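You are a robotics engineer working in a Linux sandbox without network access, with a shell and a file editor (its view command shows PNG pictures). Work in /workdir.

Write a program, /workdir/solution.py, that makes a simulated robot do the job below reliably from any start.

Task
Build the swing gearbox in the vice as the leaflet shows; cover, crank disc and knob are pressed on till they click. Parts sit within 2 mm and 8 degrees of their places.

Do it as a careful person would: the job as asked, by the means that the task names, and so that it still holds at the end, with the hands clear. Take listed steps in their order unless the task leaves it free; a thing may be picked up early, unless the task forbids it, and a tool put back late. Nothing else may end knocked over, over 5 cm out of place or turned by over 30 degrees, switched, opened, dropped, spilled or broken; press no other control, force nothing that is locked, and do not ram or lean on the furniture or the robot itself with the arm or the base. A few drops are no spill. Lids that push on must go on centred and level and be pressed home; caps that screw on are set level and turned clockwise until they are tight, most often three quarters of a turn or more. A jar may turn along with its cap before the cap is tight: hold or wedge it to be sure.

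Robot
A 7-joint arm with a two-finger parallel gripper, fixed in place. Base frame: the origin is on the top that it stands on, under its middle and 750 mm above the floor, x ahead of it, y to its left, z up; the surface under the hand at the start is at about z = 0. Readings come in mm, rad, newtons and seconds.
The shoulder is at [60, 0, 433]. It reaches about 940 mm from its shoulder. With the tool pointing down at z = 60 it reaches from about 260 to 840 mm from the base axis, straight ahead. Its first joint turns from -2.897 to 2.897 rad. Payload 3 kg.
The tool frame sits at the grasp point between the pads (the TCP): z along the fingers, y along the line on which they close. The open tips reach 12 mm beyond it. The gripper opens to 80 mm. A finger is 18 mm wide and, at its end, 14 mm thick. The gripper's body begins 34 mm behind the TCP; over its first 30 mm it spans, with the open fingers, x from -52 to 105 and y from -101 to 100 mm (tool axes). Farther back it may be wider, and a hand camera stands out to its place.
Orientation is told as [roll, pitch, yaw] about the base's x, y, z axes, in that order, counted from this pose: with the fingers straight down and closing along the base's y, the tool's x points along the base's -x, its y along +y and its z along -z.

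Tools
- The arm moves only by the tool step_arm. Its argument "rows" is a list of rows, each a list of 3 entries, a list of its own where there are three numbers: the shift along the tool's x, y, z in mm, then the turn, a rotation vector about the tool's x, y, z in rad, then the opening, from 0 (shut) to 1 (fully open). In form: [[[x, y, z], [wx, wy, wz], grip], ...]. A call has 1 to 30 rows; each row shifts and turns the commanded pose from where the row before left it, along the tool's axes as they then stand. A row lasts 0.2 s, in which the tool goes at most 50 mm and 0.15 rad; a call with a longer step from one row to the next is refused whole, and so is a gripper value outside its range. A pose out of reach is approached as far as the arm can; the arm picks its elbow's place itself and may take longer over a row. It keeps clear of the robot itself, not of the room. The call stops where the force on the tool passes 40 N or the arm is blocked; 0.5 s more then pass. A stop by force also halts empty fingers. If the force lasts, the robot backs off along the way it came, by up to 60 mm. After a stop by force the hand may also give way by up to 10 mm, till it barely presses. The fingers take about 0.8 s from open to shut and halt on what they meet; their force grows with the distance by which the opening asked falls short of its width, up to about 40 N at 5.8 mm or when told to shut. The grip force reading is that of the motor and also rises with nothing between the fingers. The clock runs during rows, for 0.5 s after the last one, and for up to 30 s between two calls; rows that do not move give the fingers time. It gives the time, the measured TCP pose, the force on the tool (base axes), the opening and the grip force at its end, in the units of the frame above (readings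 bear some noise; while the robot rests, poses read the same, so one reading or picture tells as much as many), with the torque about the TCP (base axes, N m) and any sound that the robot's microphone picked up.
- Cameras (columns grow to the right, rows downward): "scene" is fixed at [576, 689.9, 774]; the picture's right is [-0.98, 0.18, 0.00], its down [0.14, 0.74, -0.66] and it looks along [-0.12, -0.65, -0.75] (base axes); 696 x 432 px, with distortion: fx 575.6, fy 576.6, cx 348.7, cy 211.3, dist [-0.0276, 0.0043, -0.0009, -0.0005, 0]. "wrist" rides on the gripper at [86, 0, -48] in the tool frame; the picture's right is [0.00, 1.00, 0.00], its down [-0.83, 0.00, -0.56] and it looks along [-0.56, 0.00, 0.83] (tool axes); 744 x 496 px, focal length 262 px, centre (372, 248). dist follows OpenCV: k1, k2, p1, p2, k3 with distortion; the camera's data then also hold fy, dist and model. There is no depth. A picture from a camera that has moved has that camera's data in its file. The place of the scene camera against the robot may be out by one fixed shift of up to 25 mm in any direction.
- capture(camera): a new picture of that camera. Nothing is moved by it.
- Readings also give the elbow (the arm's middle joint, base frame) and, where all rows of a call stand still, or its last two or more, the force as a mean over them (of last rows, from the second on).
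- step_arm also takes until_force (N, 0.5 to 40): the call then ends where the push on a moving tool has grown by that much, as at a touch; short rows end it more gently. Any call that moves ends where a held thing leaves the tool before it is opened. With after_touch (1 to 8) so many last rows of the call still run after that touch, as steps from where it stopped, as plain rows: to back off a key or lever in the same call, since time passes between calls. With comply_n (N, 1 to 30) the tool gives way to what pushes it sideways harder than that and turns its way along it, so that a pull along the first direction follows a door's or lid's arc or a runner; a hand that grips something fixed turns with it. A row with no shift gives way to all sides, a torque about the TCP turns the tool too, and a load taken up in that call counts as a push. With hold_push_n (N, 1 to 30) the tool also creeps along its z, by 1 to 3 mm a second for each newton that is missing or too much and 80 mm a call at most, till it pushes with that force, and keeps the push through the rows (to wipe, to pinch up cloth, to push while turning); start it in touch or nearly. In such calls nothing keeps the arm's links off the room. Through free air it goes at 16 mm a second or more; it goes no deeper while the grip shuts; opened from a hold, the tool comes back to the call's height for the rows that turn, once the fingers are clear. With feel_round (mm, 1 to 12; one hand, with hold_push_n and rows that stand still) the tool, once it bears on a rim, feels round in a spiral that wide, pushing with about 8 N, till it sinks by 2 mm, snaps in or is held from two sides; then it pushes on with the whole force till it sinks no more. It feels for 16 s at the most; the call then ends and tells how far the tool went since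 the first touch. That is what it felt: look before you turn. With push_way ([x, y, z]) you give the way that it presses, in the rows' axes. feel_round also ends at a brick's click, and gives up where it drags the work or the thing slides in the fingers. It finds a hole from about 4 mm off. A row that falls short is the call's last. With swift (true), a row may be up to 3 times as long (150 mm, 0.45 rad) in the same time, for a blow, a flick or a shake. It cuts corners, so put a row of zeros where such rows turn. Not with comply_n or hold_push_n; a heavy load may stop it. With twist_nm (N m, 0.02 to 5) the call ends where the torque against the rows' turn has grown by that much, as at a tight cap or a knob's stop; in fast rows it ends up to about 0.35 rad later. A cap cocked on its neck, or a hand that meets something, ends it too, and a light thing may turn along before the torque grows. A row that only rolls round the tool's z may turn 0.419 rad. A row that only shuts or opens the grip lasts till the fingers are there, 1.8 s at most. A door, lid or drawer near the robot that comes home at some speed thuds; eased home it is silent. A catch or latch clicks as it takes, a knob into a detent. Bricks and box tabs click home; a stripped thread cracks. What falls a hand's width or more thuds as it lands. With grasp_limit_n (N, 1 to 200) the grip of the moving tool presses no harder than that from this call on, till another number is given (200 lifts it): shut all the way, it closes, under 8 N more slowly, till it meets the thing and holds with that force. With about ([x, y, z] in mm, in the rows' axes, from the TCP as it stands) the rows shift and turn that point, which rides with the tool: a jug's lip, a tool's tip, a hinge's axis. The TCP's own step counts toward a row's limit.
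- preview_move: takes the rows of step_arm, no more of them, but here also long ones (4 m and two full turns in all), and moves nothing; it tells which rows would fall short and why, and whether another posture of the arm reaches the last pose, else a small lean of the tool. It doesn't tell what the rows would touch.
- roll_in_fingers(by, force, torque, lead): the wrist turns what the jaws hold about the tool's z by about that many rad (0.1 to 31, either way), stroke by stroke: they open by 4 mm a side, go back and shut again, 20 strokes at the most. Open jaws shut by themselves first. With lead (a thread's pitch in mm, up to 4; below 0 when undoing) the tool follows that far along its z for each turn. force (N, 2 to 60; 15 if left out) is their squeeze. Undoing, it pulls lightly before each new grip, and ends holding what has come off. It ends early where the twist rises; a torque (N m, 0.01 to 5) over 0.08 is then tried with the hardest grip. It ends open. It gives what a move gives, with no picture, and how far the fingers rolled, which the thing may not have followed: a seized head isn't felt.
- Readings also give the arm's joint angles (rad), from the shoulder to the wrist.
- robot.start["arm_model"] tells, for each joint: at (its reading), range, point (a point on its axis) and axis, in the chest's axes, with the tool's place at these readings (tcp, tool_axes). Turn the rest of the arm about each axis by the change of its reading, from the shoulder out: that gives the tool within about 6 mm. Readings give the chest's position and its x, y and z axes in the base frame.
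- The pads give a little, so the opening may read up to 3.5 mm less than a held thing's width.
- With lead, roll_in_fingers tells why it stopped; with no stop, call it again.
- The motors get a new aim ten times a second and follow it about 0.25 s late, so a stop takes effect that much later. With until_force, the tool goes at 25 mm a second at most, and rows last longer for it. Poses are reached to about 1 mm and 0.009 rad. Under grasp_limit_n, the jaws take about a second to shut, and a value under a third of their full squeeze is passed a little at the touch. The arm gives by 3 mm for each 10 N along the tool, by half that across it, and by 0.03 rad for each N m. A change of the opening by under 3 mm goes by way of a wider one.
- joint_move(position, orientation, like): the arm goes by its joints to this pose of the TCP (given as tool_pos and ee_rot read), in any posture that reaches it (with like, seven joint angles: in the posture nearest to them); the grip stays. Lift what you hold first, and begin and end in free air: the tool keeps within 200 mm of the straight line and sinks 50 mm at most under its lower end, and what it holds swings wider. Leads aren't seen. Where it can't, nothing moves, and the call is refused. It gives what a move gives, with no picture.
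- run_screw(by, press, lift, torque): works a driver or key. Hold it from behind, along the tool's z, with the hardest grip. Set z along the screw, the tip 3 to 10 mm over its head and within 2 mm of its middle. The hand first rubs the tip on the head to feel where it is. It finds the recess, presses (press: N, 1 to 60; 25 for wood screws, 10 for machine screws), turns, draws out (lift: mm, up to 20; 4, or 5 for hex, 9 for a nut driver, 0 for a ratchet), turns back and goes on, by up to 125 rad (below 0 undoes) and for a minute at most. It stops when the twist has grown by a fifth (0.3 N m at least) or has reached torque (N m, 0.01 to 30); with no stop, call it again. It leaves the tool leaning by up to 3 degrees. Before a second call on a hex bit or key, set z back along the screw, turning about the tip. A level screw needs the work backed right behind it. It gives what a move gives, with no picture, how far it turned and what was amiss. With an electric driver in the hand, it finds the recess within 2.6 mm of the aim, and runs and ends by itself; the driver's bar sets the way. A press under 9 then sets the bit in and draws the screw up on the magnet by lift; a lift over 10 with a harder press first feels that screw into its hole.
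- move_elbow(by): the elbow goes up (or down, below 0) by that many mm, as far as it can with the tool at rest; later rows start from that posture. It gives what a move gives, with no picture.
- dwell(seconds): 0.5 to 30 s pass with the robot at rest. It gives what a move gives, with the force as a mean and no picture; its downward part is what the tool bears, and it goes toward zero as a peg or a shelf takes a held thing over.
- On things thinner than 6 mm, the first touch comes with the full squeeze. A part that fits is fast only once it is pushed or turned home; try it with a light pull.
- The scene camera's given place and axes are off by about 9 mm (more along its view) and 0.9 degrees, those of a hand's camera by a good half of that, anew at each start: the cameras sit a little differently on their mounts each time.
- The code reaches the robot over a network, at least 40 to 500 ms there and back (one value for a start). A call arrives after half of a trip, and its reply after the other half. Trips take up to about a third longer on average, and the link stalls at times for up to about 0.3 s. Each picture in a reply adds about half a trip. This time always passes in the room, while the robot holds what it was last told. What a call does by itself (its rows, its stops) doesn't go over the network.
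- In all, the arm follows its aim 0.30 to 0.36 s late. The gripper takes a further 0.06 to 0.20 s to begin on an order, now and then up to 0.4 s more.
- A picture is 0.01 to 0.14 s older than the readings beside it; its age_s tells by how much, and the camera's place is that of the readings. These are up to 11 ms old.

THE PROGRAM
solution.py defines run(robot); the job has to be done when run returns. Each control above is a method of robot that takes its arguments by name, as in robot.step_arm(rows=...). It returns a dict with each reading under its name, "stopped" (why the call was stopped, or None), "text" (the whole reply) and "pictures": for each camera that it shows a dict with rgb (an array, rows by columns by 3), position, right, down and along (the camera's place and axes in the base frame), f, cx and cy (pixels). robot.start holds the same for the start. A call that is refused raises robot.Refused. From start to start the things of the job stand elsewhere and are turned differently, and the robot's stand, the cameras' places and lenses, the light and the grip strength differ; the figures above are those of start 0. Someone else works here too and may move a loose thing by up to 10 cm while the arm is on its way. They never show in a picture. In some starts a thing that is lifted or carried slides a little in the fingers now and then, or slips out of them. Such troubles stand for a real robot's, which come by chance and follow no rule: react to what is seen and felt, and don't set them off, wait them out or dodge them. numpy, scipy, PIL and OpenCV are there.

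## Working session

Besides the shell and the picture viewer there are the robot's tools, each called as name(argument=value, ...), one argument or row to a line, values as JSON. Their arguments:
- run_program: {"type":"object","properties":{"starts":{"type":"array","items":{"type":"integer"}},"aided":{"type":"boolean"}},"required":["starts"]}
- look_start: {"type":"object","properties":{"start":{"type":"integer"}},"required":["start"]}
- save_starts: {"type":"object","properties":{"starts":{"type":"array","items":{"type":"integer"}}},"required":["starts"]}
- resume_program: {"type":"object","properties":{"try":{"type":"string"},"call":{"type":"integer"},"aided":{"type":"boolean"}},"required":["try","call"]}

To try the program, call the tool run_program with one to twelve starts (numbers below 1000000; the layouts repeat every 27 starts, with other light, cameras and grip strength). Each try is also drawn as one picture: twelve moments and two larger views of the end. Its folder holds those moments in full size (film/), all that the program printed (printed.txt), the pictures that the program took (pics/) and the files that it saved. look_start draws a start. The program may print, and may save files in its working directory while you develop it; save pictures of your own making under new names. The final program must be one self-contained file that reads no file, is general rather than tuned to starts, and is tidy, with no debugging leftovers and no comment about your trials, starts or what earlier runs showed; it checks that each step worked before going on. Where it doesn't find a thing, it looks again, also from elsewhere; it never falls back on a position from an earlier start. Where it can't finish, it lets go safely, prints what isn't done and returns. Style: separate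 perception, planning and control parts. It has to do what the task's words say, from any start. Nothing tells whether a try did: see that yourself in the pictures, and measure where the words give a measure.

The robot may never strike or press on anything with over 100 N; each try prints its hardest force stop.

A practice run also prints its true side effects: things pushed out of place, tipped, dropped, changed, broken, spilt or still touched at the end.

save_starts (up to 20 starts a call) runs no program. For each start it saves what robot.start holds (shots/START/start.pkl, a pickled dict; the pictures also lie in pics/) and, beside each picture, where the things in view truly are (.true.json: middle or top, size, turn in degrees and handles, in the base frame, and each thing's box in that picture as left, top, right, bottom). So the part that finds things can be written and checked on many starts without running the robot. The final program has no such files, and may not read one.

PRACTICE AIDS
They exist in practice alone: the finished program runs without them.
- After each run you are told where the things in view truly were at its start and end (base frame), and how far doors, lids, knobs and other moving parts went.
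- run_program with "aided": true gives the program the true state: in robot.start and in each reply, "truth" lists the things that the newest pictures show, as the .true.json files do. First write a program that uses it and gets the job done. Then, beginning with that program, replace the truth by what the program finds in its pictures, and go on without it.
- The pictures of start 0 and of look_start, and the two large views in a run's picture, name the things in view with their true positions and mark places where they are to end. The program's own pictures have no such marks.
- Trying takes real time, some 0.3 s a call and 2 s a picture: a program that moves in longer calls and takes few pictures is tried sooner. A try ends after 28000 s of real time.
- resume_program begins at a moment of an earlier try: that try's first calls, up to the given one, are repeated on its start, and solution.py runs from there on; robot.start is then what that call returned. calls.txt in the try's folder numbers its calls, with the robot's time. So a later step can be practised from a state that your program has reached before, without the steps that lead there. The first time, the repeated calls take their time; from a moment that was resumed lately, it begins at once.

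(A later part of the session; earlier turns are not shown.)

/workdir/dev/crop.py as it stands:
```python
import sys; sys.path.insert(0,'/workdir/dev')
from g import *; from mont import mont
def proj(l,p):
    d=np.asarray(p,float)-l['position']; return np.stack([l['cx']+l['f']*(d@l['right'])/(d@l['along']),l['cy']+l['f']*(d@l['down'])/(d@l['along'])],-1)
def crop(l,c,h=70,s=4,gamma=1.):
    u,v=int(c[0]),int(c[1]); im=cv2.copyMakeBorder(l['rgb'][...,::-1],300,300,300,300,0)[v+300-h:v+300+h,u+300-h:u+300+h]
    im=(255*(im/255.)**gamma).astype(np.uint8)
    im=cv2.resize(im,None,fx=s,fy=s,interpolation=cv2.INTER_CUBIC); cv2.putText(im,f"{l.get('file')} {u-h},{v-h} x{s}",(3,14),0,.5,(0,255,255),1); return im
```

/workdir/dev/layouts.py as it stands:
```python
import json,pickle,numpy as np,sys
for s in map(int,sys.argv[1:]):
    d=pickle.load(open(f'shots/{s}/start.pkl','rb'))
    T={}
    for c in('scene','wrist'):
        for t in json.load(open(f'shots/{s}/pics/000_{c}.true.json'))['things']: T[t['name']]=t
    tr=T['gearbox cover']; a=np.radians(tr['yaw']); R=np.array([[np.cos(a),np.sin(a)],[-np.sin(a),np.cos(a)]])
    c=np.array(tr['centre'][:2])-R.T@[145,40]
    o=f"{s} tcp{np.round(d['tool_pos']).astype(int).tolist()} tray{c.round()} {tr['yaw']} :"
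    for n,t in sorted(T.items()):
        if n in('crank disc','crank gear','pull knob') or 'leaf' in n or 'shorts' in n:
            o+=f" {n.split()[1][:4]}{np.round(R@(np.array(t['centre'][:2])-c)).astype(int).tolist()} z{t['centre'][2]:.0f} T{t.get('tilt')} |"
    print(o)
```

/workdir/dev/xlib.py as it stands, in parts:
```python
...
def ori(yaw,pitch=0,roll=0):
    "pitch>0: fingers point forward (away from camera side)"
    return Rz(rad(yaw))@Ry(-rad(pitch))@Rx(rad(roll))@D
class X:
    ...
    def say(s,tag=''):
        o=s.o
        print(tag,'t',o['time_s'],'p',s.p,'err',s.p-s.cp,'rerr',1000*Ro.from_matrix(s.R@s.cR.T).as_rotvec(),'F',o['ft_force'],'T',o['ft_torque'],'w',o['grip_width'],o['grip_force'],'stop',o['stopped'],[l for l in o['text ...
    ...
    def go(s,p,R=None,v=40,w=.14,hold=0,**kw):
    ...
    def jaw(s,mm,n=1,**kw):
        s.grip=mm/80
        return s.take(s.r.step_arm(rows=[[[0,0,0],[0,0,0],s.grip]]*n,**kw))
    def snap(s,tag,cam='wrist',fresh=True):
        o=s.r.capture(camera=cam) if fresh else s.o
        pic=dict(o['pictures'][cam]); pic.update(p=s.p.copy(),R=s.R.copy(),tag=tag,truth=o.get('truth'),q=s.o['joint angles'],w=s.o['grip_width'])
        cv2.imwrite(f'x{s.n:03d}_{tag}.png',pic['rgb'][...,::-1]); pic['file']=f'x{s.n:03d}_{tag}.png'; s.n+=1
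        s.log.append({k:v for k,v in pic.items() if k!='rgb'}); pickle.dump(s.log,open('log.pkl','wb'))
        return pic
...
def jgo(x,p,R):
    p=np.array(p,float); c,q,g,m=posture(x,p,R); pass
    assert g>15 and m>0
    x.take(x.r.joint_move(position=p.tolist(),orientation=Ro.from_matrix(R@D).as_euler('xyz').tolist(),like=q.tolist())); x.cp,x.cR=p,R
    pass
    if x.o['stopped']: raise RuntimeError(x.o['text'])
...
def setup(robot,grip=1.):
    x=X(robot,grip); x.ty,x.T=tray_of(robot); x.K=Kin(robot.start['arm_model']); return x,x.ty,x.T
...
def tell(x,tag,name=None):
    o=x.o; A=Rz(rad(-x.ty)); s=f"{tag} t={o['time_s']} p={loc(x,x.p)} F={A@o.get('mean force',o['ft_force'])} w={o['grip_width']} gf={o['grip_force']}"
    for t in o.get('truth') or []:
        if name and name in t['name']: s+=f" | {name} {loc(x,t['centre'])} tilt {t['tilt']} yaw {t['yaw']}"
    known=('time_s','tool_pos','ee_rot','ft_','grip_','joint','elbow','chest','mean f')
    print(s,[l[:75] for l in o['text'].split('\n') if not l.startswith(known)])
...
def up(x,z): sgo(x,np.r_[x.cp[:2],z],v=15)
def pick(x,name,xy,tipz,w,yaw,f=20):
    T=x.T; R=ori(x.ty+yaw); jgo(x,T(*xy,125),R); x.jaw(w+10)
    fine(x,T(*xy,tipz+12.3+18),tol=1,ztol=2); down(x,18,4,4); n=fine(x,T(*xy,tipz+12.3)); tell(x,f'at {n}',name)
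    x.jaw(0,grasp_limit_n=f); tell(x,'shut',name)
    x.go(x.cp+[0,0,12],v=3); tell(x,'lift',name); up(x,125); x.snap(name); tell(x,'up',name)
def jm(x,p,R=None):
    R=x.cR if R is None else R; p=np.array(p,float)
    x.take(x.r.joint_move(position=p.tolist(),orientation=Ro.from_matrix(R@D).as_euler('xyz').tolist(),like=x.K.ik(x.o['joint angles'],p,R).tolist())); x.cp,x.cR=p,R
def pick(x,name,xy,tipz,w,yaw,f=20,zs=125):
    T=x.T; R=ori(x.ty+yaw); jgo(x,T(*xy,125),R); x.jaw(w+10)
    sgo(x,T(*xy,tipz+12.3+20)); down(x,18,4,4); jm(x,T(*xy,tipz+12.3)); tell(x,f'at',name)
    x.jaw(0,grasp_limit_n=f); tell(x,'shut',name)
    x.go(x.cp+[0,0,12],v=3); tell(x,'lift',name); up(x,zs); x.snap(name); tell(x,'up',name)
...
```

resume_program(
  try="011_start0",
  call=138,
  aided=true,
)

```text
start 0: the program ran to its end; ended at 294 s after 71 calls; force stops 0; side effects: none; picture: runs/013_start0/film.png
truly, at the start (base frame, mm): thrust washer middle [583.0, 286.0, 20.0], turned -135.0 degrees; crank gear middle [351.0, 190.0, 21.0], turned -141.0 degrees; clutch shaft middle [626.0, 244.0, 42.0], turned -135.0 degrees; worm wheel middle [679.0, 276.0, 20.0], turned -135.0 degrees; clutch spring middle [665.0, 205.0, 20.0], turned -135.0 degrees; gearbox cover middle [467.0, 35.0, 21.0], turned -135.0 degrees; crank disc middle [631.0, 165.0, 16.0], turned -175.0 degrees; pull knob middle [521.0, 326.0, 11.0], turned -154.0 degrees; gearbox housing middle [535.0, 160.0, 35.0], turned -135.0 degrees; gearbox tray middle [541.0, 166.0, 11.0], turned -135.0 degrees
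truly, at the end (base frame, mm): clutch shaft middle [550.0, 177.0, 60.0], turned -135.0 degrees; gearbox cover middle [541.0, 168.0, 67.0], turned -130.0 degrees; crank disc middle [533.0, 158.0, 76.0], turned -137.0 degrees; pull knob middle [553.0, 172.0, 93.0], turned -151.0 degrees; gearbox housing middle [536.0, 160.0, 35.0], turned -135.0 degrees; gearbox tray middle [541.0, 166.0, 11.0], turned -135.0 degrees; gearbox leaflet middle [657.0, -90.0, 133.0], turned -127.0 degrees
 t=276.0 p=[-13.57   0.24 110.6 ] F=[-0.23 -0.27  4.32] w=15.4 gf=40.5 | knob [-12.65   0.17  98.  ] tilt 0 yaw -154.0 []
press t=277.5 p=[-13.78  -0.26 110.5 ] F=[ 0.27 -0.45  6.39] w=15.4 gf=39.9 | knob [-13.36  -0.54  98.  ] tilt 0 yaw -154.0 []
press t=279.0 p=[-13.78  -0.26 110.5 ] F=[ 0.16 -0.43  6.46] w=15.4 gf=40.3 | knob [-13.36  -0.54  98.  ] tilt 0 yaw -154.0 []
press t=280.5 p=[-13.57  -0.19 110.4 ] F=[-0.11 -0.18  9.2 ] w=15.4 gf=39.8 | knob [-12.65   0.17  98.  ] tilt 0 yaw -154.0 []
press t=282.0 p=[-14.35  -0.26 110.3 ] F=[ 0.02 -0.13 11.04] w=15.4 gf=39.9 | knob [-13.36  -0.54  98.  ] tilt 0 yaw -154.0 []
press t=283.5 p=[-14.92   0.87 110.3 ] F=[ 0.07 -0.17 13.5 ] w=15.4 gf=39.4 | knob [-14.77   0.87  98.  ] tilt 0 yaw -154.0 []
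press t=285.0 p=[-14.99   0.52 110.2 ] F=[ 0.15 -0.05 15.43] w=15.4 gf=39.4 | knob [-14.77   0.87  98.  ] tilt 0 yaw -154.0 []
press t=286.5 p=[-16.12   1.37 110.1 ] F=[-0.27 -0.08 17.95] w=15.4 gf=39.8 | knob [-15.48   1.58  98.  ] tilt 0 yaw -154.0 []
press t=288.0 p=[-16.12   1.23 109.9 ] F=[ 0.02 -0.11 20.26] w=15.4 gf=40.0 | knob [-15.48   1.58  98.  ] tilt 1 yaw -154.0 []
back t=289.5 p=[-13.57   0.24 110.3 ] F=[-0.14 -0.28  8.8 ] w=15.4 gf=39.8 | knob [-12.65   0.17  98.  ] tilt 1 yaw -154.0 []
open t=291.6 p=[-13.43   0.09 110.7 ] F=[0.07 0.04 0.2 ] w=32.4 gf=0.1 | knob [-12.65   4.41  93.  ] tilt 40 yaw -151.0 []
up t=293.1 p=[-13.15   0.24 144.1 ] F=[-0.21  0.07  0.7 ] w=32.4 gf=0.0 | knob [-12.65   4.41  93.  ] tilt 40 yaw -151.0 []
[{'name': 'clutch shaft', 'centre': [550.0, 177.0, 60.0], 'size': [10.0, 10.0, 56.0], 'yaw': -135.0, 'tilt': 3, 'foot_top_z': [32.0, 88.0]}, {'name': 'gearbox cover', 'centre': [541.0, 168.0, 67.0], 'size': [72.0, 50.0, 9.0], 'yaw': -130.0, 'tilt': 0, 'foot_top_z': [62.0, 71.0]}, {'name': 'crank disc', 'centre': [533.0, 158.0, 76.0], 'size': [22.0, 22.0, 16.0], 'yaw': -137.0, 'tilt': 0, 'foot_top_z': [68.0, 84.0]}, {'name': 'pull knob', 'centre': [553.0, 172.0, 93.0], 'size': [17.0, 17.0, 21.0], 'yaw': -151.0, 'tilt': 40, 'foot_top_z': [79.0, 107.0]}, {'name': 'gearbox housing', 'centre': [536.0, 160.0, 35.0], 'size': [136.0, 72.0, 54.0], 'yaw': -135.0, 'tilt': 0, 'foot_top_z': [8.0, 62.0]}, {'name': 'gearbox tray', 'centre': [541.0, 166.0, 11.0], 'size': [440.0, 200.0, 22.0], 'yaw': -135.0, 'tilt': 0, 'foot_top_z': [0.0, 22.0]}, {'name': 'gearbox leaflet', 'centre': [657.0, -90.0, 133.0], 'size': [420.0, 193.0, 265.0], 'yaw': -127.0, 'tilt': 0, 'foot_top_z': [0.0, 265.0]}]
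```

```bash
cd /workdir && cat runs/013_start0/printed.txt | cut -c1-200 | head -42
```

```text
[540.94 166.17   0.  ]
open t=193.6 p=[ 0.92  1.44 75.9 ] F=[ 0.18 -0.91 -0.31] w=62.1 gf=0.1 | cover [ 0.08  0.17 67.  ] tilt 0 yaw -135.0 []
up t=195.5 p=[  0.22   0.45 135.1 ] F=[0.   0.28 0.  ] w=62.1 gf=0.0 | cover [ 0.08  0.17 67.  ] tilt 0 yaw -135.0 []
at t=205.2 p=[-62.79  64.72  22.4 ] F=[ 1.56 -0.28  0.7 ] w=32.0 gf=0.0 | disc [-62.86  64.51  16.  ] tilt 0 yaw -175.0 []
shut t=206.8 p=[-62.72  64.65  22.3 ] F=[-0.02  0.09 -0.08] w=20.8 gf=40.2 | disc [-62.86  64.51  16.  ] tilt 0 yaw -176.0 []
lift t=208.6 p=[-62.01  64.51  35.2 ] F=[-0.14 -0.71  1.  ] w=20.8 gf=40.2 | disc [-62.15  65.22  29.  ] tilt 0 yaw -176.0 []
up t=210.9 p=[-63.28  64.37 126.4 ] F=[ 0.57  0.42 -0.5 ] w=20.8 gf=39.7 | disc [-62.86  64.51 120.  ] tilt 0 yaw -176.0 []
over t=214.6 p=[11.46  0.38 96.  ] F=[0.57 0.28 0.1 ] w=20.8 gf=40.1 | disc [10.68  0.87 90.  ] tilt 0 yaw -136.0 []
press t=216.5 p=[10.89 -0.33 95.4 ] F=[-0.2  -0.11 -0.26] w=20.8 gf=39.9 | disc [ 9.98  0.17 89.  ] tilt 0 yaw -136.0 []
press t=218.0 p=[10.75 -0.19 94.3 ] F=[-0.21  0.36 -0.28] w=20.8 gf=40.2 | disc [ 9.98  0.17 88.  ] tilt 0 yaw -136.0 []
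press t=219.5 p=[10.75 -0.19 93.3 ] F=[-0.01 -0.18 -0.01] w=20.8 gf=39.7 | disc [ 9.98  0.17 87.  ] tilt 0 yaw -136.0 []
press t=221.0 p=[10.68 -0.12 92.1 ] F=[-0.18  0.25 -0.22] w=20.8 gf=39.6 | disc [ 9.98  0.17 86.  ] tilt 0 yaw -136.0 []
press t=222.5 p=[10.68 -0.12 92.1 ] F=[-0.17 -0.06  0.1 ] w=20.8 gf=40.2 | disc [ 9.98  0.17 86.  ] tilt 0 yaw -136.0 []
press t=224.0 p=[10.75 -0.19 90.2 ] F=[ 0.2   0.1  -0.26] w=20.8 gf=39.4 | disc [ 9.98  0.17 84.  ] tilt 0 yaw -136.0 []
press t=225.5 p=[10.75 -0.19 89.2 ] F=[-0.21  0.08 -0.24] w=20.8 gf=39.5 | disc [ 9.98  0.17 83.  ] tilt 0 yaw -136.0 []
press t=227.0 p=[11.46 -1.04 87.9 ] F=[-0.03  0.1   0.04] w=20.8 gf=39.9 | disc [10.68 -0.54 82.  ] tilt 0 yaw -136.0 []
press t=228.5 p=[10.89 -0.05 87.2 ] F=[-0.16 -0.08  0.07] w=20.8 gf=40.4 | disc [10.68 -0.54 81.  ] tilt 0 yaw -136.0 []
press t=230.0 p=[11.04  0.8  86.  ] F=[ 0.12 -0.04  0.07] w=20.8 gf=40.0 | disc [10.68  0.87 80.  ] tilt 0 yaw -136.0 []
press t=231.5 p=[11.04  0.8  86.  ] F=[-0.2   0.28 -0.23] w=20.6 gf=40.4 | disc [10.68  0.87 80.  ] tilt 0 yaw -136.0 []
press t=233.0 p=[10.26  0.17 84.1 ] F=[-0.05  0.01  0.18] w=20.6 gf=39.5 | disc [ 9.98  0.17 78.  ] tilt 0 yaw -136.0 []
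press t=234.5 p=[10.61 -0.61 83.5 ] F=[-0.59  0.4   0.66] w=20.8 gf=39.2 | disc [10.68 -0.54 77.  ] tilt 0 yaw -136.0 []
press t=236.0 p=[10.61 -0.61 83.3 ] F=[0.27 0.01 2.69] w=20.6 gf=40.1 | disc [10.68 -0.54 77.  ] tilt 0 yaw -136.0 []
press t=237.5 p=[10.54 -0.54 83.1 ] F=[ 1.31 -0.02  4.81] w=20.6 gf=40.2 | disc [ 9.98  0.17 77.  ] tilt 0 yaw -136.0 []
press t=239.0 p=[10.33 -0.47 82.8 ] F=[ 3.54 -1.77  8.34] w=20.6 gf=40.4 | disc [ 9.98  0.17 77.  ] tilt 0 yaw -136.0 []
press t=240.5 p=[10.33 -0.47 82.8 ] F=[ 2.6  -0.74  8.37] w=20.6 gf=40.4 | disc [ 9.98  0.17 77.  ] tilt 1 yaw -136.0 []
press t=241.9 p=[10.4 -0.4 82.7] F=[ 1.28 -2.69  9.91] w=20.6 gf=40.2 | disc [ 9.98  0.17 77.  ] tilt 1 yaw -136.0 []
press t=243.4 p=[10.4 -0.4 82.3] F=[ 2.13  0.3  12.32] w=20.6 gf=40.2 | disc [ 9.98  0.17 76.  ] tilt 0 yaw -136.0 ['heard: snap']
press t=244.9 p=[10.4  -0.26 82.1 ] F=[ 4.09 -1.34 15.49] w=20.6 gf=40.3 | disc [ 9.98  0.17 76.  ] tilt 0 yaw -136.0 []
press t=246.4 p=[10.05  0.66 81.8 ] F=[ 2.72 -0.21 16.9 ] w=20.6 gf=39.7 | disc [10.68  0.87 76.  ] tilt 1 yaw -136.0 []
press t=247.9 p=[ 9.76  0.8  81.8 ] F=[ 4.48 -0.86 19.67] w=20.6 gf=39.8 | disc [ 9.98  1.58 76.  ] tilt 1 yaw -137.0 []
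press t=249.4 p=[ 9.55  0.73 81.7 ] F=[ 5.66 -1.58 22.62] w=20.6 gf=40.7 | disc [ 9.27  0.87 76.  ] tilt 2 yaw -137.0 []
back t=250.9 p=[ 9.55  0.73 81.8 ] F=[0.57 0.85 7.8 ] w=20.6 gf=40.2 | disc [ 9.27  0.87 76.  ] tilt 2 yaw -137.0 []
open t=252.7 p=[ 9.69  0.73 81.8 ] F=[0.53 0.42 0.6 ] w=31.8 gf=0.0 | disc [ 9.98 -2.66 76.  ] tilt 5 yaw -137.0 ['heard: pop']
up t=254.3 p=[ 12.24   1.3  136.  ] F=[ 0.07  0.21 -0.3 ] w=31.8 gf=0.0 | disc [11.39  0.17 76.  ] tilt 0 yaw -137.0 []
at t=262.4 p=[ -99.84 -127.33   24.9 ] F=[ 0.78 -0.07 10.4 ] w=26.8 gf=0.0 | knob [ -98.92 -127.11   11.  ] tilt 0 yaw -154.0 []
shut t=263.7 p=[ -99.41 -126.62   23.  ] F=[1.07 0.98 7.57] w=15.4 gf=39.8 | knob [ -98.21 -126.41   11.  ] tilt 0 yaw -154.0 []
lift t=265.4 p=[ -98.28 -127.33   33.3 ] F=[0.42 0.57 1.1 ] w=15.4 gf=40.0 | knob [ -97.51 -127.11   21.  ] tilt 0 yaw -154.0 []
up t=267.7 p=[-100.33 -127.11  134.4 ] F=[0.28 0.14 0.1 ] w=15.4 gf=40.6 | knob [-100.33 -127.11  122.  ] tilt 0 yaw -154.0 []
over t=271.1 p=[-13.43   0.24 112.2 ] F=[0.42 1.27 0.1 ] w=15.4 gf=39.8 | knob [-12.65   0.17 100.  ] tilt 0 yaw -154.0 []
press t=273.1 p=[-13.22   0.17 112.1 ] F=[ 0.3  -0.02  0.26] w=15.4 gf=40.3 | knob [-12.65   0.17 100.  ] tilt 0 yaw -154.0 []
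press t=274.5 p=[-13.22   0.17 110.8 ] F=[ 0.2  -0.1   1.96] w=15.4 gf=39.7 | knob [-12.65   0.17  98.  ] tilt 0 yaw -154.0 []
press t=276.0 p=[-13.57   0.24 110.6 ] F=[-0.23 -0.27  4.32] w=15.4 gf=40.5 | knob [-12.65   0.17  98.  ] tilt 0 yaw -154.0 []
```

```bash
cd /workdir && cat > dev/e1.py <<'E'
def run(robot):
    x,ty,T=setup(robot,0.); x.cR=ori(ty+180); print(T(0,0,0))
    x.jaw(62); tell(x,'open','cover'); up(x,135); tell(x,'up','cover')
    pick(x,'disc',(-62.8,64.5),12.7,22,90,40)
    jgo(x,T(11,0,125),ori(ty+130)); jm(x,T(11,0,96)); tell(x,'over','disc'); x.snap('d')
    jm(x,T(11,0,88)); tell(x,'in','disc')
    for i in range(24):
        o=x.go(x.cp-[0,0,1],hold=2); tell(x,'press','disc')
        if o['mean force'][2]>16: break
    x.snap('d')
    x.go(x.cp+[0,0,6]); tell(x,'back','disc')
    x.jaw(28); tell(x,'open','disc'); up(x,135); tell(x,'up','disc'); x.snap('w')
    pick(x,'knob',(-99,-127.3),8,17,90,40,135)
    jgo(x,T(-13,0,135),ori(ty+180)); jm(x,T(-13,0,112)); tell(x,'over','knob'); x.snap('d')
    jm(x,T(-13,0,108))
    for i in range(28):
        o=x.go(x.cp-[0,0,1],hold=2); tell(x,'press','knob')
        if o['mean force'][2]>20: break
    x.snap('d')
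    x.go(x.cp+[0,0,8]); tell(x,'back','knob')
    x.jaw(26); tell(x,'open','knob'); up(x,145); tell(x,'up','knob'); x.snap('w')
    print(x.o['truth'])
E
cat dev/xlib.py dev/e1.py > solution.py
```

```text
(no output)
```

resume_program(
  try="011_start0",
  call=138,
  aided=true,
)

```text
start 0: the program ran to its end; ended at 290 s after 67 calls; force stops 0; side effects: none; picture: runs/014_start0/film.png
truly, at the start (base frame, mm): thrust washer middle [583.0, 286.0, 20.0], turned -135.0 degrees; crank gear middle [351.0, 190.0, 21.0], turned -141.0 degrees; clutch shaft middle [626.0, 244.0, 42.0], turned -135.0 degrees; worm wheel middle [679.0, 276.0, 20.0], turned -135.0 degrees; clutch spring middle [665.0, 205.0, 20.0], turned -135.0 degrees; gearbox cover middle [467.0, 35.0, 21.0], turned -135.0 degrees; crank disc middle [631.0, 165.0, 16.0], turned -175.0 degrees; pull knob middle [521.0, 326.0, 11.0], turned -154.0 degrees; gearbox housing middle [535.0, 160.0, 35.0], turned -135.0 degrees; gearbox tray middle [541.0, 166.0, 11.0], turned -135.0 degrees
truly, at the end (base frame, mm): clutch shaft middle [550.0, 175.0, 60.0], turned -135.0 degrees; gearbox cover middle [541.0, 166.0, 67.0], turned -135.0 degrees; crank disc middle [533.0, 159.0, 76.0], turned -137.0 degrees; pull knob middle [550.0, 175.0, 90.0], turned -63.0 degrees; gearbox housing middle [536.0, 160.0, 35.0], turned -135.0 degrees; gearbox tray middle [541.0, 166.0, 11.0], turned -135.0 degrees; gearbox leaflet middle [657.0, -90.0, 133.0], turned -127.0 degrees
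ess t=272.8 p=[-12.86   0.09  99.2 ] F=[0.33 0.11 3.07] w=15.5 gf=39.9 | knob [-12.65   0.17  90.  ] tilt 0 yaw -63.0 ['heard: snap']
press t=274.3 p=[-13.01   0.24  99.2 ] F=[ 0.7  -0.45  5.13] w=15.5 gf=40.1 | knob [-13.36  -0.54  90.  ] tilt 0 yaw -63.0 []
press t=275.8 p=[-13.93   0.59  99.4 ] F=[ 1.41 -1.25  7.32] w=15.5 gf=40.6 | knob [-14.07   0.17  90.  ] tilt 1 yaw -63.0 []
press t=277.3 p=[-13.71   0.94  99.4 ] F=[ 0.79 -1.56  7.42] w=15.5 gf=40.5 | knob [-14.07   0.17  90.  ] tilt 1 yaw -63.0 []
press t=278.8 p=[-13.78   0.87  99.4 ] F=[ 1.19 -1.29 11.51] w=15.5 gf=40.3 | knob [-14.07   0.17  90.  ] tilt 1 yaw -63.0 []
press t=280.3 p=[-14.28   0.8   99.4 ] F=[ 2.54 -0.62 14.06] w=15.5 gf=39.9 | knob [-14.77   0.87  90.  ] tilt 1 yaw -63.0 []
press t=281.8 p=[-14.21   0.73  99.3 ] F=[ 1.99 -0.88 18.01] w=15.5 gf=39.6 | knob [-14.77   0.87  90.  ] tilt 1 yaw -63.0 []
press t=283.3 p=[-14.21   0.73  99.3 ] F=[ 1.87 -0.84 18.13] w=15.5 gf=39.5 | knob [-14.77   0.87  90.  ] tilt 1 yaw -63.0 []
press t=284.8 p=[-14.42   0.8   99.3 ] F=[ 2.09 -0.85 20.7 ] w=15.5 gf=39.7 | knob [-14.77   0.87  90.  ] tilt 1 yaw -63.0 []
back t=286.3 p=[-13.43  -0.33  99.2 ] F=[-0.85  1.27  2.6 ] w=15.5 gf=39.9 | knob [-13.36  -0.54  90.  ] tilt 1 yaw -63.0 []
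open t=287.6 p=[-12.72  -1.18  98.  ] F=[-0.06  0.24  0.6 ] w=25.5 gf=0.2 | knob [-12.65   0.17  90.  ] tilt 0 yaw -63.0 []
up t=289.3 p=[-12.94  -0.68 145.6 ] F=[ 0.92 -0.07  0.4 ] w=25.5 gf=0.0 | knob [-12.65   0.17  90.  ] tilt 0 yaw -63.0 []
[{'name': 'clutch shaft', 'centre': [550.0, 175.0, 60.0], 'size': [10.0, 10.0, 56.0], 'yaw': -135.0, 'tilt': 0, 'foot_top_z': [32.0, 88.0]}, {'name': 'gearbox cover', 'centre': [541.0, 166.0, 67.0], 'size': [72.0, 50.0, 9.0], 'yaw': -135.0, 'tilt': 0, 'foot_top_z': [62.0, 71.0]}, {'name': 'crank disc', 'centre': [533.0, 159.0, 76.0], 'size': [22.0, 22.0, 16.0], 'yaw': -137.0, 'tilt': 0, 'foot_top_z': [68.0, 84.0]}, {'name': 'pull knob', 'centre': [550.0, 175.0, 90.0], 'size': [17.0, 17.0, 21.0], 'yaw': -63.0, 'tilt': 0, 'foot_top_z': [79.0, 100.0]}, {'name': 'gearbox housing', 'centre': [536.0, 160.0, 35.0], 'size': [136.0, 72.0, 54.0], 'yaw': -135.0, 'tilt': 0, 'foot_top_z': [8.0, 62.0]}, {'name': 'gearbox tray', 'centre': [541.0, 166.0, 11.0], 'size': [440.0, 200.0, 22.0], 'yaw': -135.0, 'tilt': 0, 'foot_top_z': [0.0, 22.0]}, {'name': 'gearbox leaflet', 'centre': [657.0, -90.0, 133.0], 'size': [420.0, 193.0, 265.0], 'yaw': -127.0, 'tilt': 0, 'foot_top_z': [0.0, 265.0]}]
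```

```bash
cd /workdir && cat runs/014_start0/printed.txt | cut -c1-200 | head -36
```

```text
[540.94 166.17   0.  ]
open t=193.6 p=[ 0.92  1.44 75.9 ] F=[ 0.18 -0.91 -0.31] w=62.1 gf=0.1 | cover [ 0.08  0.17 67.  ] tilt 0 yaw -135.0 []
up t=195.5 p=[  0.22   0.45 135.1 ] F=[0.   0.28 0.  ] w=62.1 gf=0.0 | cover [ 0.08  0.17 67.  ] tilt 0 yaw -135.0 []
at t=204.5 p=[-62.43  64.79  25.3 ] F=[ 0.35 -0.07 -0.2 ] w=32.2 gf=0.0 | disc [-62.86  64.51  16.  ] tilt 0 yaw -175.0 []
shut t=206.2 p=[-62.43  64.79  25.2 ] F=[ 0.02 -0.09 -0.33] w=20.5 gf=40.0 | disc [-62.15  65.22  16.  ] tilt 0 yaw -176.0 []
lift t=207.9 p=[-62.22  64.02  37.9 ] F=[-0.99  0.42 -0.2 ] w=20.5 gf=39.8 | disc [-62.15  63.8   29.  ] tilt 0 yaw -176.0 []
up t=210.0 p=[-63.63  64.58 126.4 ] F=[ 0.78  0.21 -0.4 ] w=20.5 gf=40.0 | disc [-63.56  65.22 118.  ] tilt 0 yaw -176.0 []
over t=213.7 p=[11.18  0.09 96.1 ] F=[ 0.57  0.28 -0.2 ] w=20.5 gf=40.2 | disc [11.39  0.17 87.  ] tilt 0 yaw -136.0 []
in t=215.2 p=[10.61  0.24 88.2 ] F=[-0.14  0.    0.5 ] w=20.5 gf=39.8 | disc [10.68  0.87 79.  ] tilt 0 yaw -136.0 []
press t=216.7 p=[10.82 -0.12 86.8 ] F=[-0.03  0.28  0.02] w=20.5 gf=39.7 | disc [10.68  0.87 78.  ] tilt 0 yaw -136.0 []
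press t=218.2 p=[10.89 -0.05 86.  ] F=[ 0.21  0.07 -0.16] w=20.5 gf=39.8 | disc [10.68  0.87 77.  ] tilt 0 yaw -136.0 []
press t=219.7 p=[10.82 -0.12 86.  ] F=[-0.06 -0.15 -0.19] w=20.5 gf=39.5 | disc [10.68  0.87 77.  ] tilt 0 yaw -136.0 []
press t=221.2 p=[10.96 -0.12 84.8 ] F=[ 0.08 -0.6   2.71] w=20.5 gf=39.9 | disc [ 9.98  0.17 76.  ] tilt 0 yaw -136.0 ['heard: snap']
press t=222.7 p=[11.04 -0.05 84.8 ] F=[ 0.38 -0.62  1.95] w=20.5 gf=40.3 | disc [10.68  0.87 76.  ] tilt 0 yaw -136.0 []
press t=224.2 p=[10.96  0.02 84.8 ] F=[ 0.88 -0.88  5.67] w=20.5 gf=40.0 | disc [ 9.98  0.17 76.  ] tilt 0 yaw -136.0 []
press t=225.7 p=[10.89  0.09 84.7 ] F=[ 1.9  -1.22  8.13] w=20.5 gf=39.8 | disc [ 9.98  0.17 76.  ] tilt 0 yaw -136.0 []
press t=227.2 p=[10.82  0.02 84.6 ] F=[ 2.06 -0.43 12.18] w=20.5 gf=39.7 | disc [ 9.98  0.17 76.  ] tilt 0 yaw -136.0 []
press t=228.7 p=[10.47  0.09 84.3 ] F=[ 2.98 -1.44 13.68] w=20.5 gf=40.2 | disc [ 9.98  0.17 76.  ] tilt 1 yaw -136.0 []
press t=230.2 p=[10.33  0.66 84.3 ] F=[ 2.68 -2.52 16.  ] w=20.5 gf=40.7 | disc [ 9.98  1.58 76.  ] tilt 1 yaw -136.0 []
press t=231.8 p=[10.19  0.52 84.3 ] F=[ 3.79 -1.33 17.83] w=20.5 gf=40.0 | disc [ 9.98  1.58 76.  ] tilt 1 yaw -136.0 []
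back t=233.2 p=[10.4   0.31 84.5 ] F=[-0.21  0.92  4.1 ] w=20.5 gf=39.4 | disc [10.68  0.87 76.  ] tilt 1 yaw -136.0 []
open t=234.8 p=[11.04  0.24 83.6 ] F=[-0.43  0.13  1.17] w=27.6 gf=0.1 | disc [10.68 -0.54 76.  ] tilt 0 yaw -136.0 []
up t=236.5 p=[ 11.18   1.08 135.4 ] F=[ 0.14 -0.    0.4 ] w=27.6 gf=0.2 | disc [10.68 -0.54 76.  ] tilt 0 yaw -136.0 []
at t=245.4 p=[ -98.99 -127.33   20.  ] F=[-0.99 -0.42  0.1 ] w=27.6 gf=0.1 | knob [ -98.92 -127.11   11.  ] tilt 0 yaw -154.0 []
shut t=246.7 p=[ -99.06 -127.26   20.  ] F=[0.16 0.07 0.03] w=15.5 gf=40.0 | knob [ -98.92 -127.11   11.  ] tilt 0 yaw -154.0 []
lift t=248.4 p=[ -98.64 -128.1    30.7 ] F=[-0.28  0.99  0.3 ] w=15.5 gf=39.9 | knob [ -98.21 -127.82   21.  ] tilt 0 yaw -154.0 []
up t=250.7 p=[ -99.27 -126.48  134.5 ] F=[-0.28  0.28  0.8 ] w=15.5 gf=39.9 | knob [ -99.63 -126.41  125.  ] tilt 0 yaw -154.0 []
over t=256.2 p=[-13.22  -0.12 112.1 ] F=[-0.28  0.14  0.2 ] w=15.5 gf=39.9 | knob [-13.36  -0.54 103.  ] tilt 0 yaw -63.0 []
press t=259.3 p=[-12.86   0.09 107.  ] F=[ 0.09  0.08 -0.18] w=15.5 gf=39.9 | knob [-12.65   0.17  98.  ] tilt 0 yaw -63.0 []
press t=260.8 p=[-12.72   0.09 106.1 ] F=[ 0.17  0.06 -0.36] w=15.5 gf=39.4 | knob [-12.65   0.17  97.  ] tilt 0 yaw -63.0 []
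press t=262.3 p=[-13.5    0.73 104.9 ] F=[ 0.04  0.21 -0.01] w=15.5 gf=40.1 | knob [-13.36   0.87  95.  ] tilt 0 yaw -63.0 []
press t=263.8 p=[-14.14   0.24 104.1 ] F=[ 0.21 -0.11  0.06] w=15.5 gf=40.0 | knob [-14.07   0.17  94.  ] tilt 0 yaw -63.0 []
press t=265.3 p=[-14.28   0.24 102.9 ] F=[-0.06 -0.35  0.15] w=15.5 gf=40.1 | knob [-14.07   0.17  93.  ] tilt 0 yaw -63.0 []
press t=266.8 p=[-12.72  -0.05 102.8 ] F=[-0.31 -0.35 -0.28] w=15.5 gf=40.2 | knob [-12.65   0.17  93.  ] tilt 0 yaw -63.0 []
press t=268.3 p=[-12.79  -0.12 101.7 ] F=[-0.15  0.01 -0.08] w=15.5 gf=40.3 | knob [-12.65   0.17  92.  ] tilt 0 yaw -63.0 []
press t=269.8 p=[-12.79   0.02 100.3 ] F=[ 0.42 -0.33  1.05] w=15.5 gf=40.4 | knob [-12.65   0.17  91.  ] tilt 0 yaw -63.0 []
```

View /workdir/runs/014_start0/film.png

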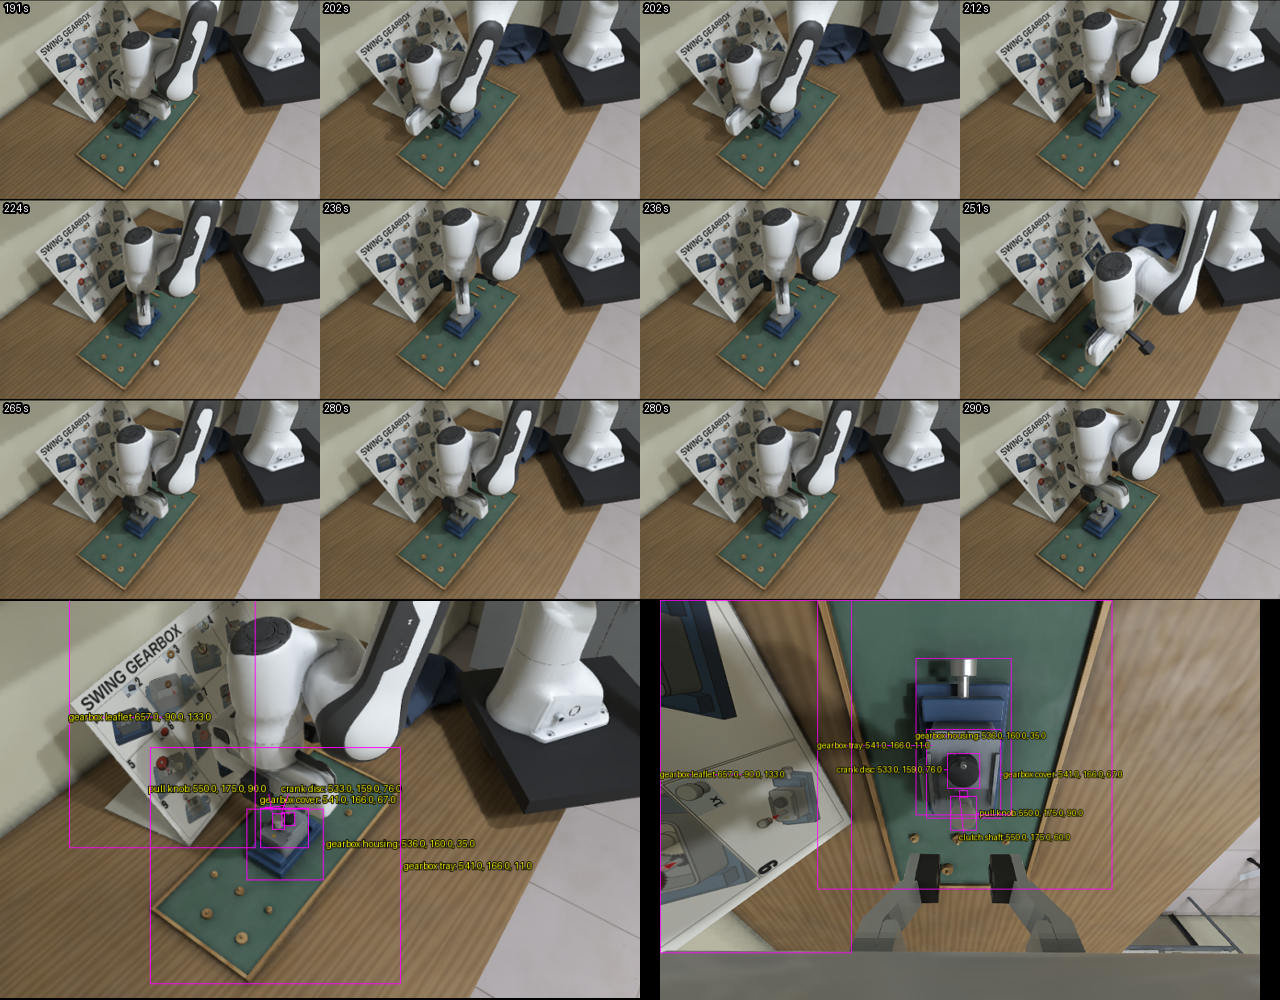

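```bash
cd /workdir && python dev/layouts.py $(seq 0 27); cat dev/ba0.py; cat dev/ba1.py; ls runs/007_start11 runs/007_start25 runs/007_start12
```

```text
0 tcp[472, 288, 310] tray[541. 166.] -135.0 : disc[-63, 64] z16 T0 | gear[117, -152] z21 T0 | knob[-99, -128] z11 T0 |
1 tcp[239, 334, 236] tray[500. 215.] 0.0 : disc[208, 50] z19 T21 | gear[79, -136] z21 T0 | leaf[98, 263] z133 T0 | knob[200, -55] z19 T180 |
2 tcp[294, 386, 295] tray[541. 166.] -135.0 : disc[253, -43] z8 T0 | gear[-235, -70] z27 T37 | knob[25, 55] z19 T180 |
3 tcp[378, 335, 344] tray[505. 131.] -135.0 : disc[1, -115] z8 T0 | gear[-197, 125] z21 T0 | knob[-62, 110] z11 T0 |
4 tcp[234, 330, 277] tray[500. 215.] 0.0 : disc[209, 90] z21 T0 | gear[120, 120] z26 T25 | leaf[58, 287] z133 T0 | knob[179, -115] z11 T0 |
5 tcp[489, 14, 272] tray[541. 166.] -135.0 : work[455, 75] z29 TNone | disc[-42, 135] z6 T162 | gear[17, -119] z21 T0 | leaf[49, 306] z133 T0 | knob[-112, -123] z11 T0 |
6 tcp[348, 226, 334] tray[450. 265.] 0.0 : disc[270, -72] z8 T0 | gear[-167, 81] z31 T11 | leaf[-65, 300] z133 T0 | knob[86, 149] z11 T0 |
7 tcp[507, 41, 326] tray[500. 215.] 0.0 : disc[272, -34] z8 T0 | gear[-249, -108] z21 T0 | knob[-7, 159] z11 T0 |
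8 tcp[404, -255, 260] tray[ 450. -265.] 180.0 : disc[63, -83] z18 T15 | gear[-66, 128] z21 T0 | leaf[32, 284] z133 T0 | knob[96, -13] z19 T180 |
9 tcp[450, 30, 308] tray[541. 166.] -135.0 : work[455, 75] z29 TNone | disc[-41, 110] z13 T55 | gear[-208, 72] z33 T17 | leaf[78, 275] z133 T0 | knob[-91, -123] z11 T0 |
10 tcp[173, 372, 300] tray[450. 265.] 0.0 : disc[87, 122] z8 T0 | gear[-88, -115] z27 T38 | leaf[72, 273] z133 T0 | knob[231, 20] z11 T0 |
11 tcp[439, 130, 359] tray[541. 166.] -135.0 : disc[27, -130] z6 T162 | gear[2, 157] z21 T0 | knob[216, -27] z24 T0 |
12 tcp[172, 410, 277] tray[450. 265.] 0.0 : disc[120, -151] z8 T0 | gear[18, -153] z21 T0 | leaf[58, 272] z133 T0 | knob[35, 114] z11 T0 |
13 tcp[176, 413, 236] tray[450. 265.] 0.0 : disc[67, 87] z19 T19 | gear[-72, -67] z29 T0 | leaf[59, 290] z133 T0 | knob[15, -76] z19 T0 |
14 tcp[133, 308, 323] tray[450. 265.] 0.0 : disc[106, -144] z8 T0 | gear[36, -121] z21 T0 | knob[-13, 97] z24 T0 |
15 tcp[317, 368, 299] tray[470.  96.] -135.0 : disc[-184, 73] z16 T0 | gear[-40, 82] z31 T11 | knob[132, -40] z19 T0 |
16 tcp[408, -48, 348] tray[ 505. -131.] -45.0 : disc[86, -88] z19 T22 | gear[-61, 132] z21 T0 | leaf[21, 295] z133 T0 | knob[-30, -68] z19 T0 |
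17 tcp[92, 400, 264] tray[450. 265.] 0.0 : disc[-122, 131] z8 T0 | gear[26, 75] z31 T9 | knob[45, -113] z11 T0 |
18 tcp[331, 354, 296] tray[450. 265.] 0.0 : disc[215, 57] z21 T0 | gear[-20, 121] z26 T25 | leaf[58, 302] z133 T0 | knob[-62, -62] z19 T0 |
19 tcp[91, 323, 324] tray[450. 265.] 0.0 : disc[240, 23] z8 T0 | gear[-7, -153] z21 T0 | knob[-31, 123] z11 T0 |
20 tcp[454, 327, 339] tray[435.  60.] -135.0 : disc[50, 71] z16 T0 | gear[-75, 158] z21 T0 | knob[6, 85] z19 T0 |
21 tcp[273, 475, 324] tray[505. 131.] -135.0 : disc[-84, 152] z8 T0 | gear[35, 97] z34 T0 | knob[226, -120] z11 T0 |
22 tcp[514, -64, 320] tray[ 505. -131.] -45.0 : disc[129, -118] z8 T0 | gear[-148, 127] z21 T0 | leaf[-108, 263] z133 T0 | knob[131, -38] z19 T0 |
23 tcp[444, -151, 307] tray[500. 215.] 0.0 : disc[232, 42] z8 T0 | gear[-69, -81] z31 T11 | knob[-64, 149] z11 T0 |
24 tcp[66, 411, 261] tray[450. 265.] 0.0 : disc[-91, 159] z8 T0 | gear[75, 122] z26 T23 | knob[27, -134] z11 T0 |
25 tcp[493, 244, 341] tray[541. 166.] -135.0 : disc[-13, 94] z21 T0 | gear[-211, -147] z11 T112 | knob[-42, -58] z19 T180 |
26 tcp[262, -393, 314] tray[ 505. -131.] -45.0 : disc[-106, -130] z8 T0 | gear[-77, 122] z26 T24 | knob[146, -70] z19 T0 |
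27 tcp[480, -71, 236] tray[541. 166.] -135.0 : work[455, 75] z29 TNone | disc[-63, 64] z16 T0 | gear[117, -152] z21 T0 | leaf[99, 263] z133 T0 | knob[-99, -128] z11 T0 |
import sys; sys.path.insert(0,'/workdir/dev')
from crop import *
from scipy.optimize import least_squares
CAM_T=np.array([86.,0,-49.2]); CAM_R=Ro.from_matrix(np.array([[0,1,0],[-.827,0,-.562],[-.562,0,.827]]).T).as_matrix()
G0=dict(hx=36,hy=25,hix=33,hiy=22,hz=62,hcx=0,hcy=0,cx=36,cy=25,cz=20,h1=-11,h2=11,r1=3.3,r2=4,dx=-25,dr=3,wr=3.25,wz=24,sr=8,sz=21,tx=215,ty=95,tz=13,fz=8,f=262.1,k1=0)
def seg(a,b,n):
    a,b=np.array(a,float),np.array(b,float); t=np.linspace(0,1,n)[:,None]; return a+t*(b-a),np.tile((b-a)/np.linalg.norm(b-a),(n,1))
def rect(c,hx,hy,z,m,n):
    S=[seg([hx,-hy+m,z],[hx,hy-m,z],n),seg([hx-m,hy,z],[-hx+m,hy,z],n),seg([-hx,hy-m,z],[-hx,-hy+m,z],n),seg([-hx+m,-hy,z],[hx-m,-hy,z],n)]
    return np.vstack([s[0] for s in S])+[*c,0],np.vstack([s[1] for s in S])
def circ(c,r,n=20):
    a=np.arange(n)*2*np.pi/n; return np.array(c)+r*np.c_[np.cos(a),np.sin(a),0*a],np.c_[-np.sin(a),np.cos(a),0*a]
def model(g):
    # side: +1 used only when outward normal faces the camera, -1 only when facing away, 0 always
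    E=[(rect((g['hcx'],g['hcy']),g['hx'],g['hy'],g['hz'],9,12),0),(rect((g['hcx'],g['hcy']),g['hix'],g['hiy'],g['hz'],7,12),0),(rect((145,40),g['cx'],g['cy'],g['cz'],9,10),-1),
       (circ((145+g['h1'],40,g['cz']),g['r1']),0),(circ((145+g['h2'],40,g['cz']),g['r2']),0),(circ((145+g['dx'],40,g['cz']),g['dr']),0),
       (circ((-175,20,g['wz']),g['wr']),0),(circ((-115,-55,g['sz']),g['sr']),-1),(rect((0,0),g['tx'],g['ty'],g['tz'],4,40),0),(rect((0,0),220,100,g['tz'],4,40),1)]
    return np.vstack([e[0][0] for e in E]),np.vstack([e[0][1] for e in E]),np.concatenate([[e[1]]*len(e[0][0]) for e in E]),np.concatenate([[i]*len(e[0][0]) for i,e in enumerate(E)])
def campose(l,c,src='cam',d=None):
    if src=='cam': R=Ro.from_matrix(np.c_[l['right'],l['down'],l['along']]).as_matrix(); t=l['position']
    else: R=l['R']@CAM_R; t=l['p']+l['R']@CAM_T
    m=c[:6] if d is None else c[:6]+d
    t=t+R@m[:3]; R=R@Ro.from_rotvec(m[3:6]/1000).as_matrix()
    A=Rz(-(l['ty']+c[9])); return A@R,A@(t-l['C']-c[6:9])
def pr(R,t,P,g):
    X=(P-t)@R; x=X[:,:2]/np.maximum(X[:,2:],1); return x*(1+g['k1']*(x**2).sum(1,keepdims=True))*g['f']+[371.5,247.5]
def free(u):
    a=abs(u[:,0]-372); return (a<366)&(u[:,1]>6)&(u[:,1]<420)&~((u[:,1]>300)&(a>75)&(a<180+(u[:,1]-300)*.9))
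def measure(l,R,t,g,k):
    P,Tn,side,eid=model(g); u=pr(R,t,P,g); d=pr(R,t,P+.2*Tn,g)-u; d/=np.linalg.norm(d,axis=1)[:,None]+1e-9; n=np.c_[d[:,1],-d[:,0]]
    face=np.sign(((t-P)*np.cross(Tn,[0,0,1])).sum(1)); ok=free(u)&((side==0)|(side==face))
    s=np.arange(-k-1,k+1.01,.25); im=l['rgb'].astype(np.float32)
    prof=sum(cv2.remap(im,(u[:,None]+s[None,:,None]*n[:,None]+w*d[:,None]).clip(-9,999).astype(np.float32),None,cv2.INTER_CUBIC) for w in(-1,0,1))/3
    gr=np.linalg.norm(prof[:,4:]-prof[:,:-4],axis=2); s=s[2:-2]
    pk=(gr[:,1:-1]>=gr[:,2:])&(gr[:,1:-1]>gr[:,:-2]); sc=gr[:,1:-1]*pk*np.exp(-.5*(s[1:-1]/k)**2); j=sc.argmax(1)+1; i=np.arange(len(j))
    a,b,c=gr[i,j-1],gr[i,j],gr[i,j+1]; off=s[j]+.25*.5*(a-c)/np.minimum(a-2*b+c,-1e-6); ok&=sc.max(1)>12
    return np.where(ok)[0],(u+off[:,None]*n)[ok],n[ok]
def solve(runs,src='cam',freeg=(),G=G0,sched=(16,10,6,4,3,2,2,2),C=None,verbose=True):
    G=dict(G); C=[np.zeros(10) for r in runs] if C is None else C
    for it,k in enumerate(sched):
        fg=freeg if k<=4 else ()
        M=[[measure(l,*campose(l,c,src),G,k) if (k<8 or l['tag']=='cal') else (np.zeros(0,int),np.zeros((0,2)),np.zeros((0,2))) for l in L] for L,c in zip(runs,C)]
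        def res(x,split=False):
            g=dict(G,**dict(zip(fg,x[10*len(runs):]))); P=model(g)[0]; o=[]
            for r,L in enumerate(runs):
                for l,(i,u,n) in zip(L,M[r]): o.append(((pr(*campose(l,x[10*r:10*r+10],src),P[i],g)-u)*n).sum(1))
            return o if split else np.concatenate(o+[x[:10*len(runs)]*.01])
        x=least_squares(res,np.r_[np.concatenate(C),[G[n] for n in fg]],loss='cauchy',f_scale=k/5,x_scale='jac',max_nfev=15).x
        C=[x[10*r:10*r+10] for r in range(len(runs))]; G.update(zip(fg,x[10*len(runs):]))
    if verbose:
        print(src,'med',np.median(abs(res(x))),[round(float(np.median(abs(r))),2) if len(r) else None for r in res(x,True)])
        for c in C: print(c)
        print({k:round(float(v),3) for k,v in G.items()})
    return C,G,M
def getrun(r,C,ty):
    L=load(r)
    for l in L: l['C']=np.array(C+[0.]); l['ty']=ty
    return L
if __name__=='__main__':
    runs=[getrun('007_start11',[540.94,166.17],-135),getrun('007_start25',[540.94,166.17],-135),getrun('007_start12',[450,265],0)]
    fg=[k for k in G0 if k not in('f','k1','fz')]
    C,G,M=solve(runs,'cam',fg)
    solve(runs,'tool',fg,G,(3,2,2),C)
    solve(runs,'cam',fg+['f','k1'],G,(3,2,2),C)
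    pickle.dump((C,G),open('/workdir/dev/ba0.pkl','wb'))
    ims=[]
    for r,j in[(0,1),(1,4),(2,0),(2,13)]:
        l=runs[r][j]; im=cv2.resize(l['rgb'][...,::-1],None,fx=1.3,fy=1.3)
        for p in pr(*campose(l,C[r]),model(G)[0][M[r][j][0]],G): cv2.circle(im,tuple((p*1.3).round().astype(int)),1,(0,0,255),-1)
        ims.append(im)
    mont(ims,'/workdir/v/a.png',2)
from ba0 import *
runs=[getrun('007_start11',[540.94,166.17],-135),getrun('007_start25',[540.94,166.17],-135),getrun('007_start12',[450,265],0)]
C,G=pickle.load(open('/workdir/dev/ba0.pkl','rb'))
G.update(hz=62,hcx=0,hcy=0,cz=21,h1=-13,h2=11,dx=-27,wz=24,tz=13,tx=214,ty=94)
C,G,M=solve(runs,'cam',['hz','tz','sz'],G,(3,2,2),C)
pickle.dump((C,G),open('/workdir/dev/ba1.pkl','wb'))
P=model(G)[0]
for r,L in enumerate(runs):
    for l,(i,u,n) in zip(L,M[r]):
        R=np.c_[l['right'],l['down'],l['along']]
        s=f"{l['tag']:8s} cam-in-tool {l['R'].T@(l['position']-l['p'])} {1000*Ro.from_matrix(l['R']@CAM_R@R.T).as_rotvec()} age {l['age_s']}"
        if len(i)>100:
            c=C[r].copy(); c[6:]=0
            R0,t0=campose(l,c)
            x=least_squares(lambda x:((pr(Ro.from_rotvec(x[3:]/1000).as_matrix()@R0,t0+x[:3],P[i],G)-u)*n).sum(1),np.zeros(6),loss='cauchy',f_scale=.3)
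            s+=f" pnp {x.x} {np.median(abs(x.fun)):.2f}"
        print(s)
runs/007_start11:
calls.txt
film
film.png
log.pkl
pics
printed.txt
solution.py
x000_cal.png
x001_cal.png
x002_cal.png
x003_cal.png
x004_cal.png
x005_disc.png
x006_disc.png
x007_disc.png

runs/007_start12:
calls.txt
film
film.png
log.pkl
pics
printed.txt
solution.py
x000_cal.png
x001_cal.png
x002_cal.png
x003_cal.png
x004_cal.png
x005_disc.png
x006_disc.png
x007_gear.png
x008_gear.png
x009_gear.png
x010_cover.png
x011_shaft.png
x012_housing.png
x013_housing.png

runs/007_start25:
calls.txt
film
film.png
log.pkl
pics
printed.txt
solution.py
x000_cal.png
x001_cal.png
x002_cal.png
x003_cal.png
x004_cal.png
x005_gear.png
x006_gear.png
x007_gear.png
x008_gear.png
x009_knob.png
x010_shaft.png
x011_spring.png
x012_wheel.png
x013_washer.png
x014_cover.png
x015_cover.png
```

```bash
cd /workdir && cat > dev/e1.py <<'E'
def run(robot):
    x,ty,T=setup(robot,1.); c=robot.start['pictures']['scene']; C=np.array(c['position']); a=np.array(c['along']); r=np.array(c['right']); d=np.array(c['down'])
    def show(X,Z,dist,back,tag):
        R=Ro.from_matrix(np.c_[X,np.cross(Z,X),Z]).as_matrix(); p=C+dist*a+back*R[:,2]
        jgo(x,p,R); x.say(tag); x.snap(tag,'scene')
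    show(-r,d,420,80,'xz'); show(-r,d,600,170,'xz')
    x.jaw(20)
    Z=np.array([0,0,-1.]); h=np.cross(Z,r); h/=np.linalg.norm(h)
    show(np.cross(h,Z)*-1,Z,420,80,'obl')
    show(-a,d,420,80,'yz'); show(-a,d,250,20,'yz')
    jgo(x,T(-60,-120,200),ori(ty+180)); jgo(x,T(20,-150,60),ori(ty+180))
    for w in (0,20,40,80): x.jaw(w); x.snap('f%d'%w)
E
cat dev/xlib.py dev/e1.py > solution.py
```

```text
(no output)
```

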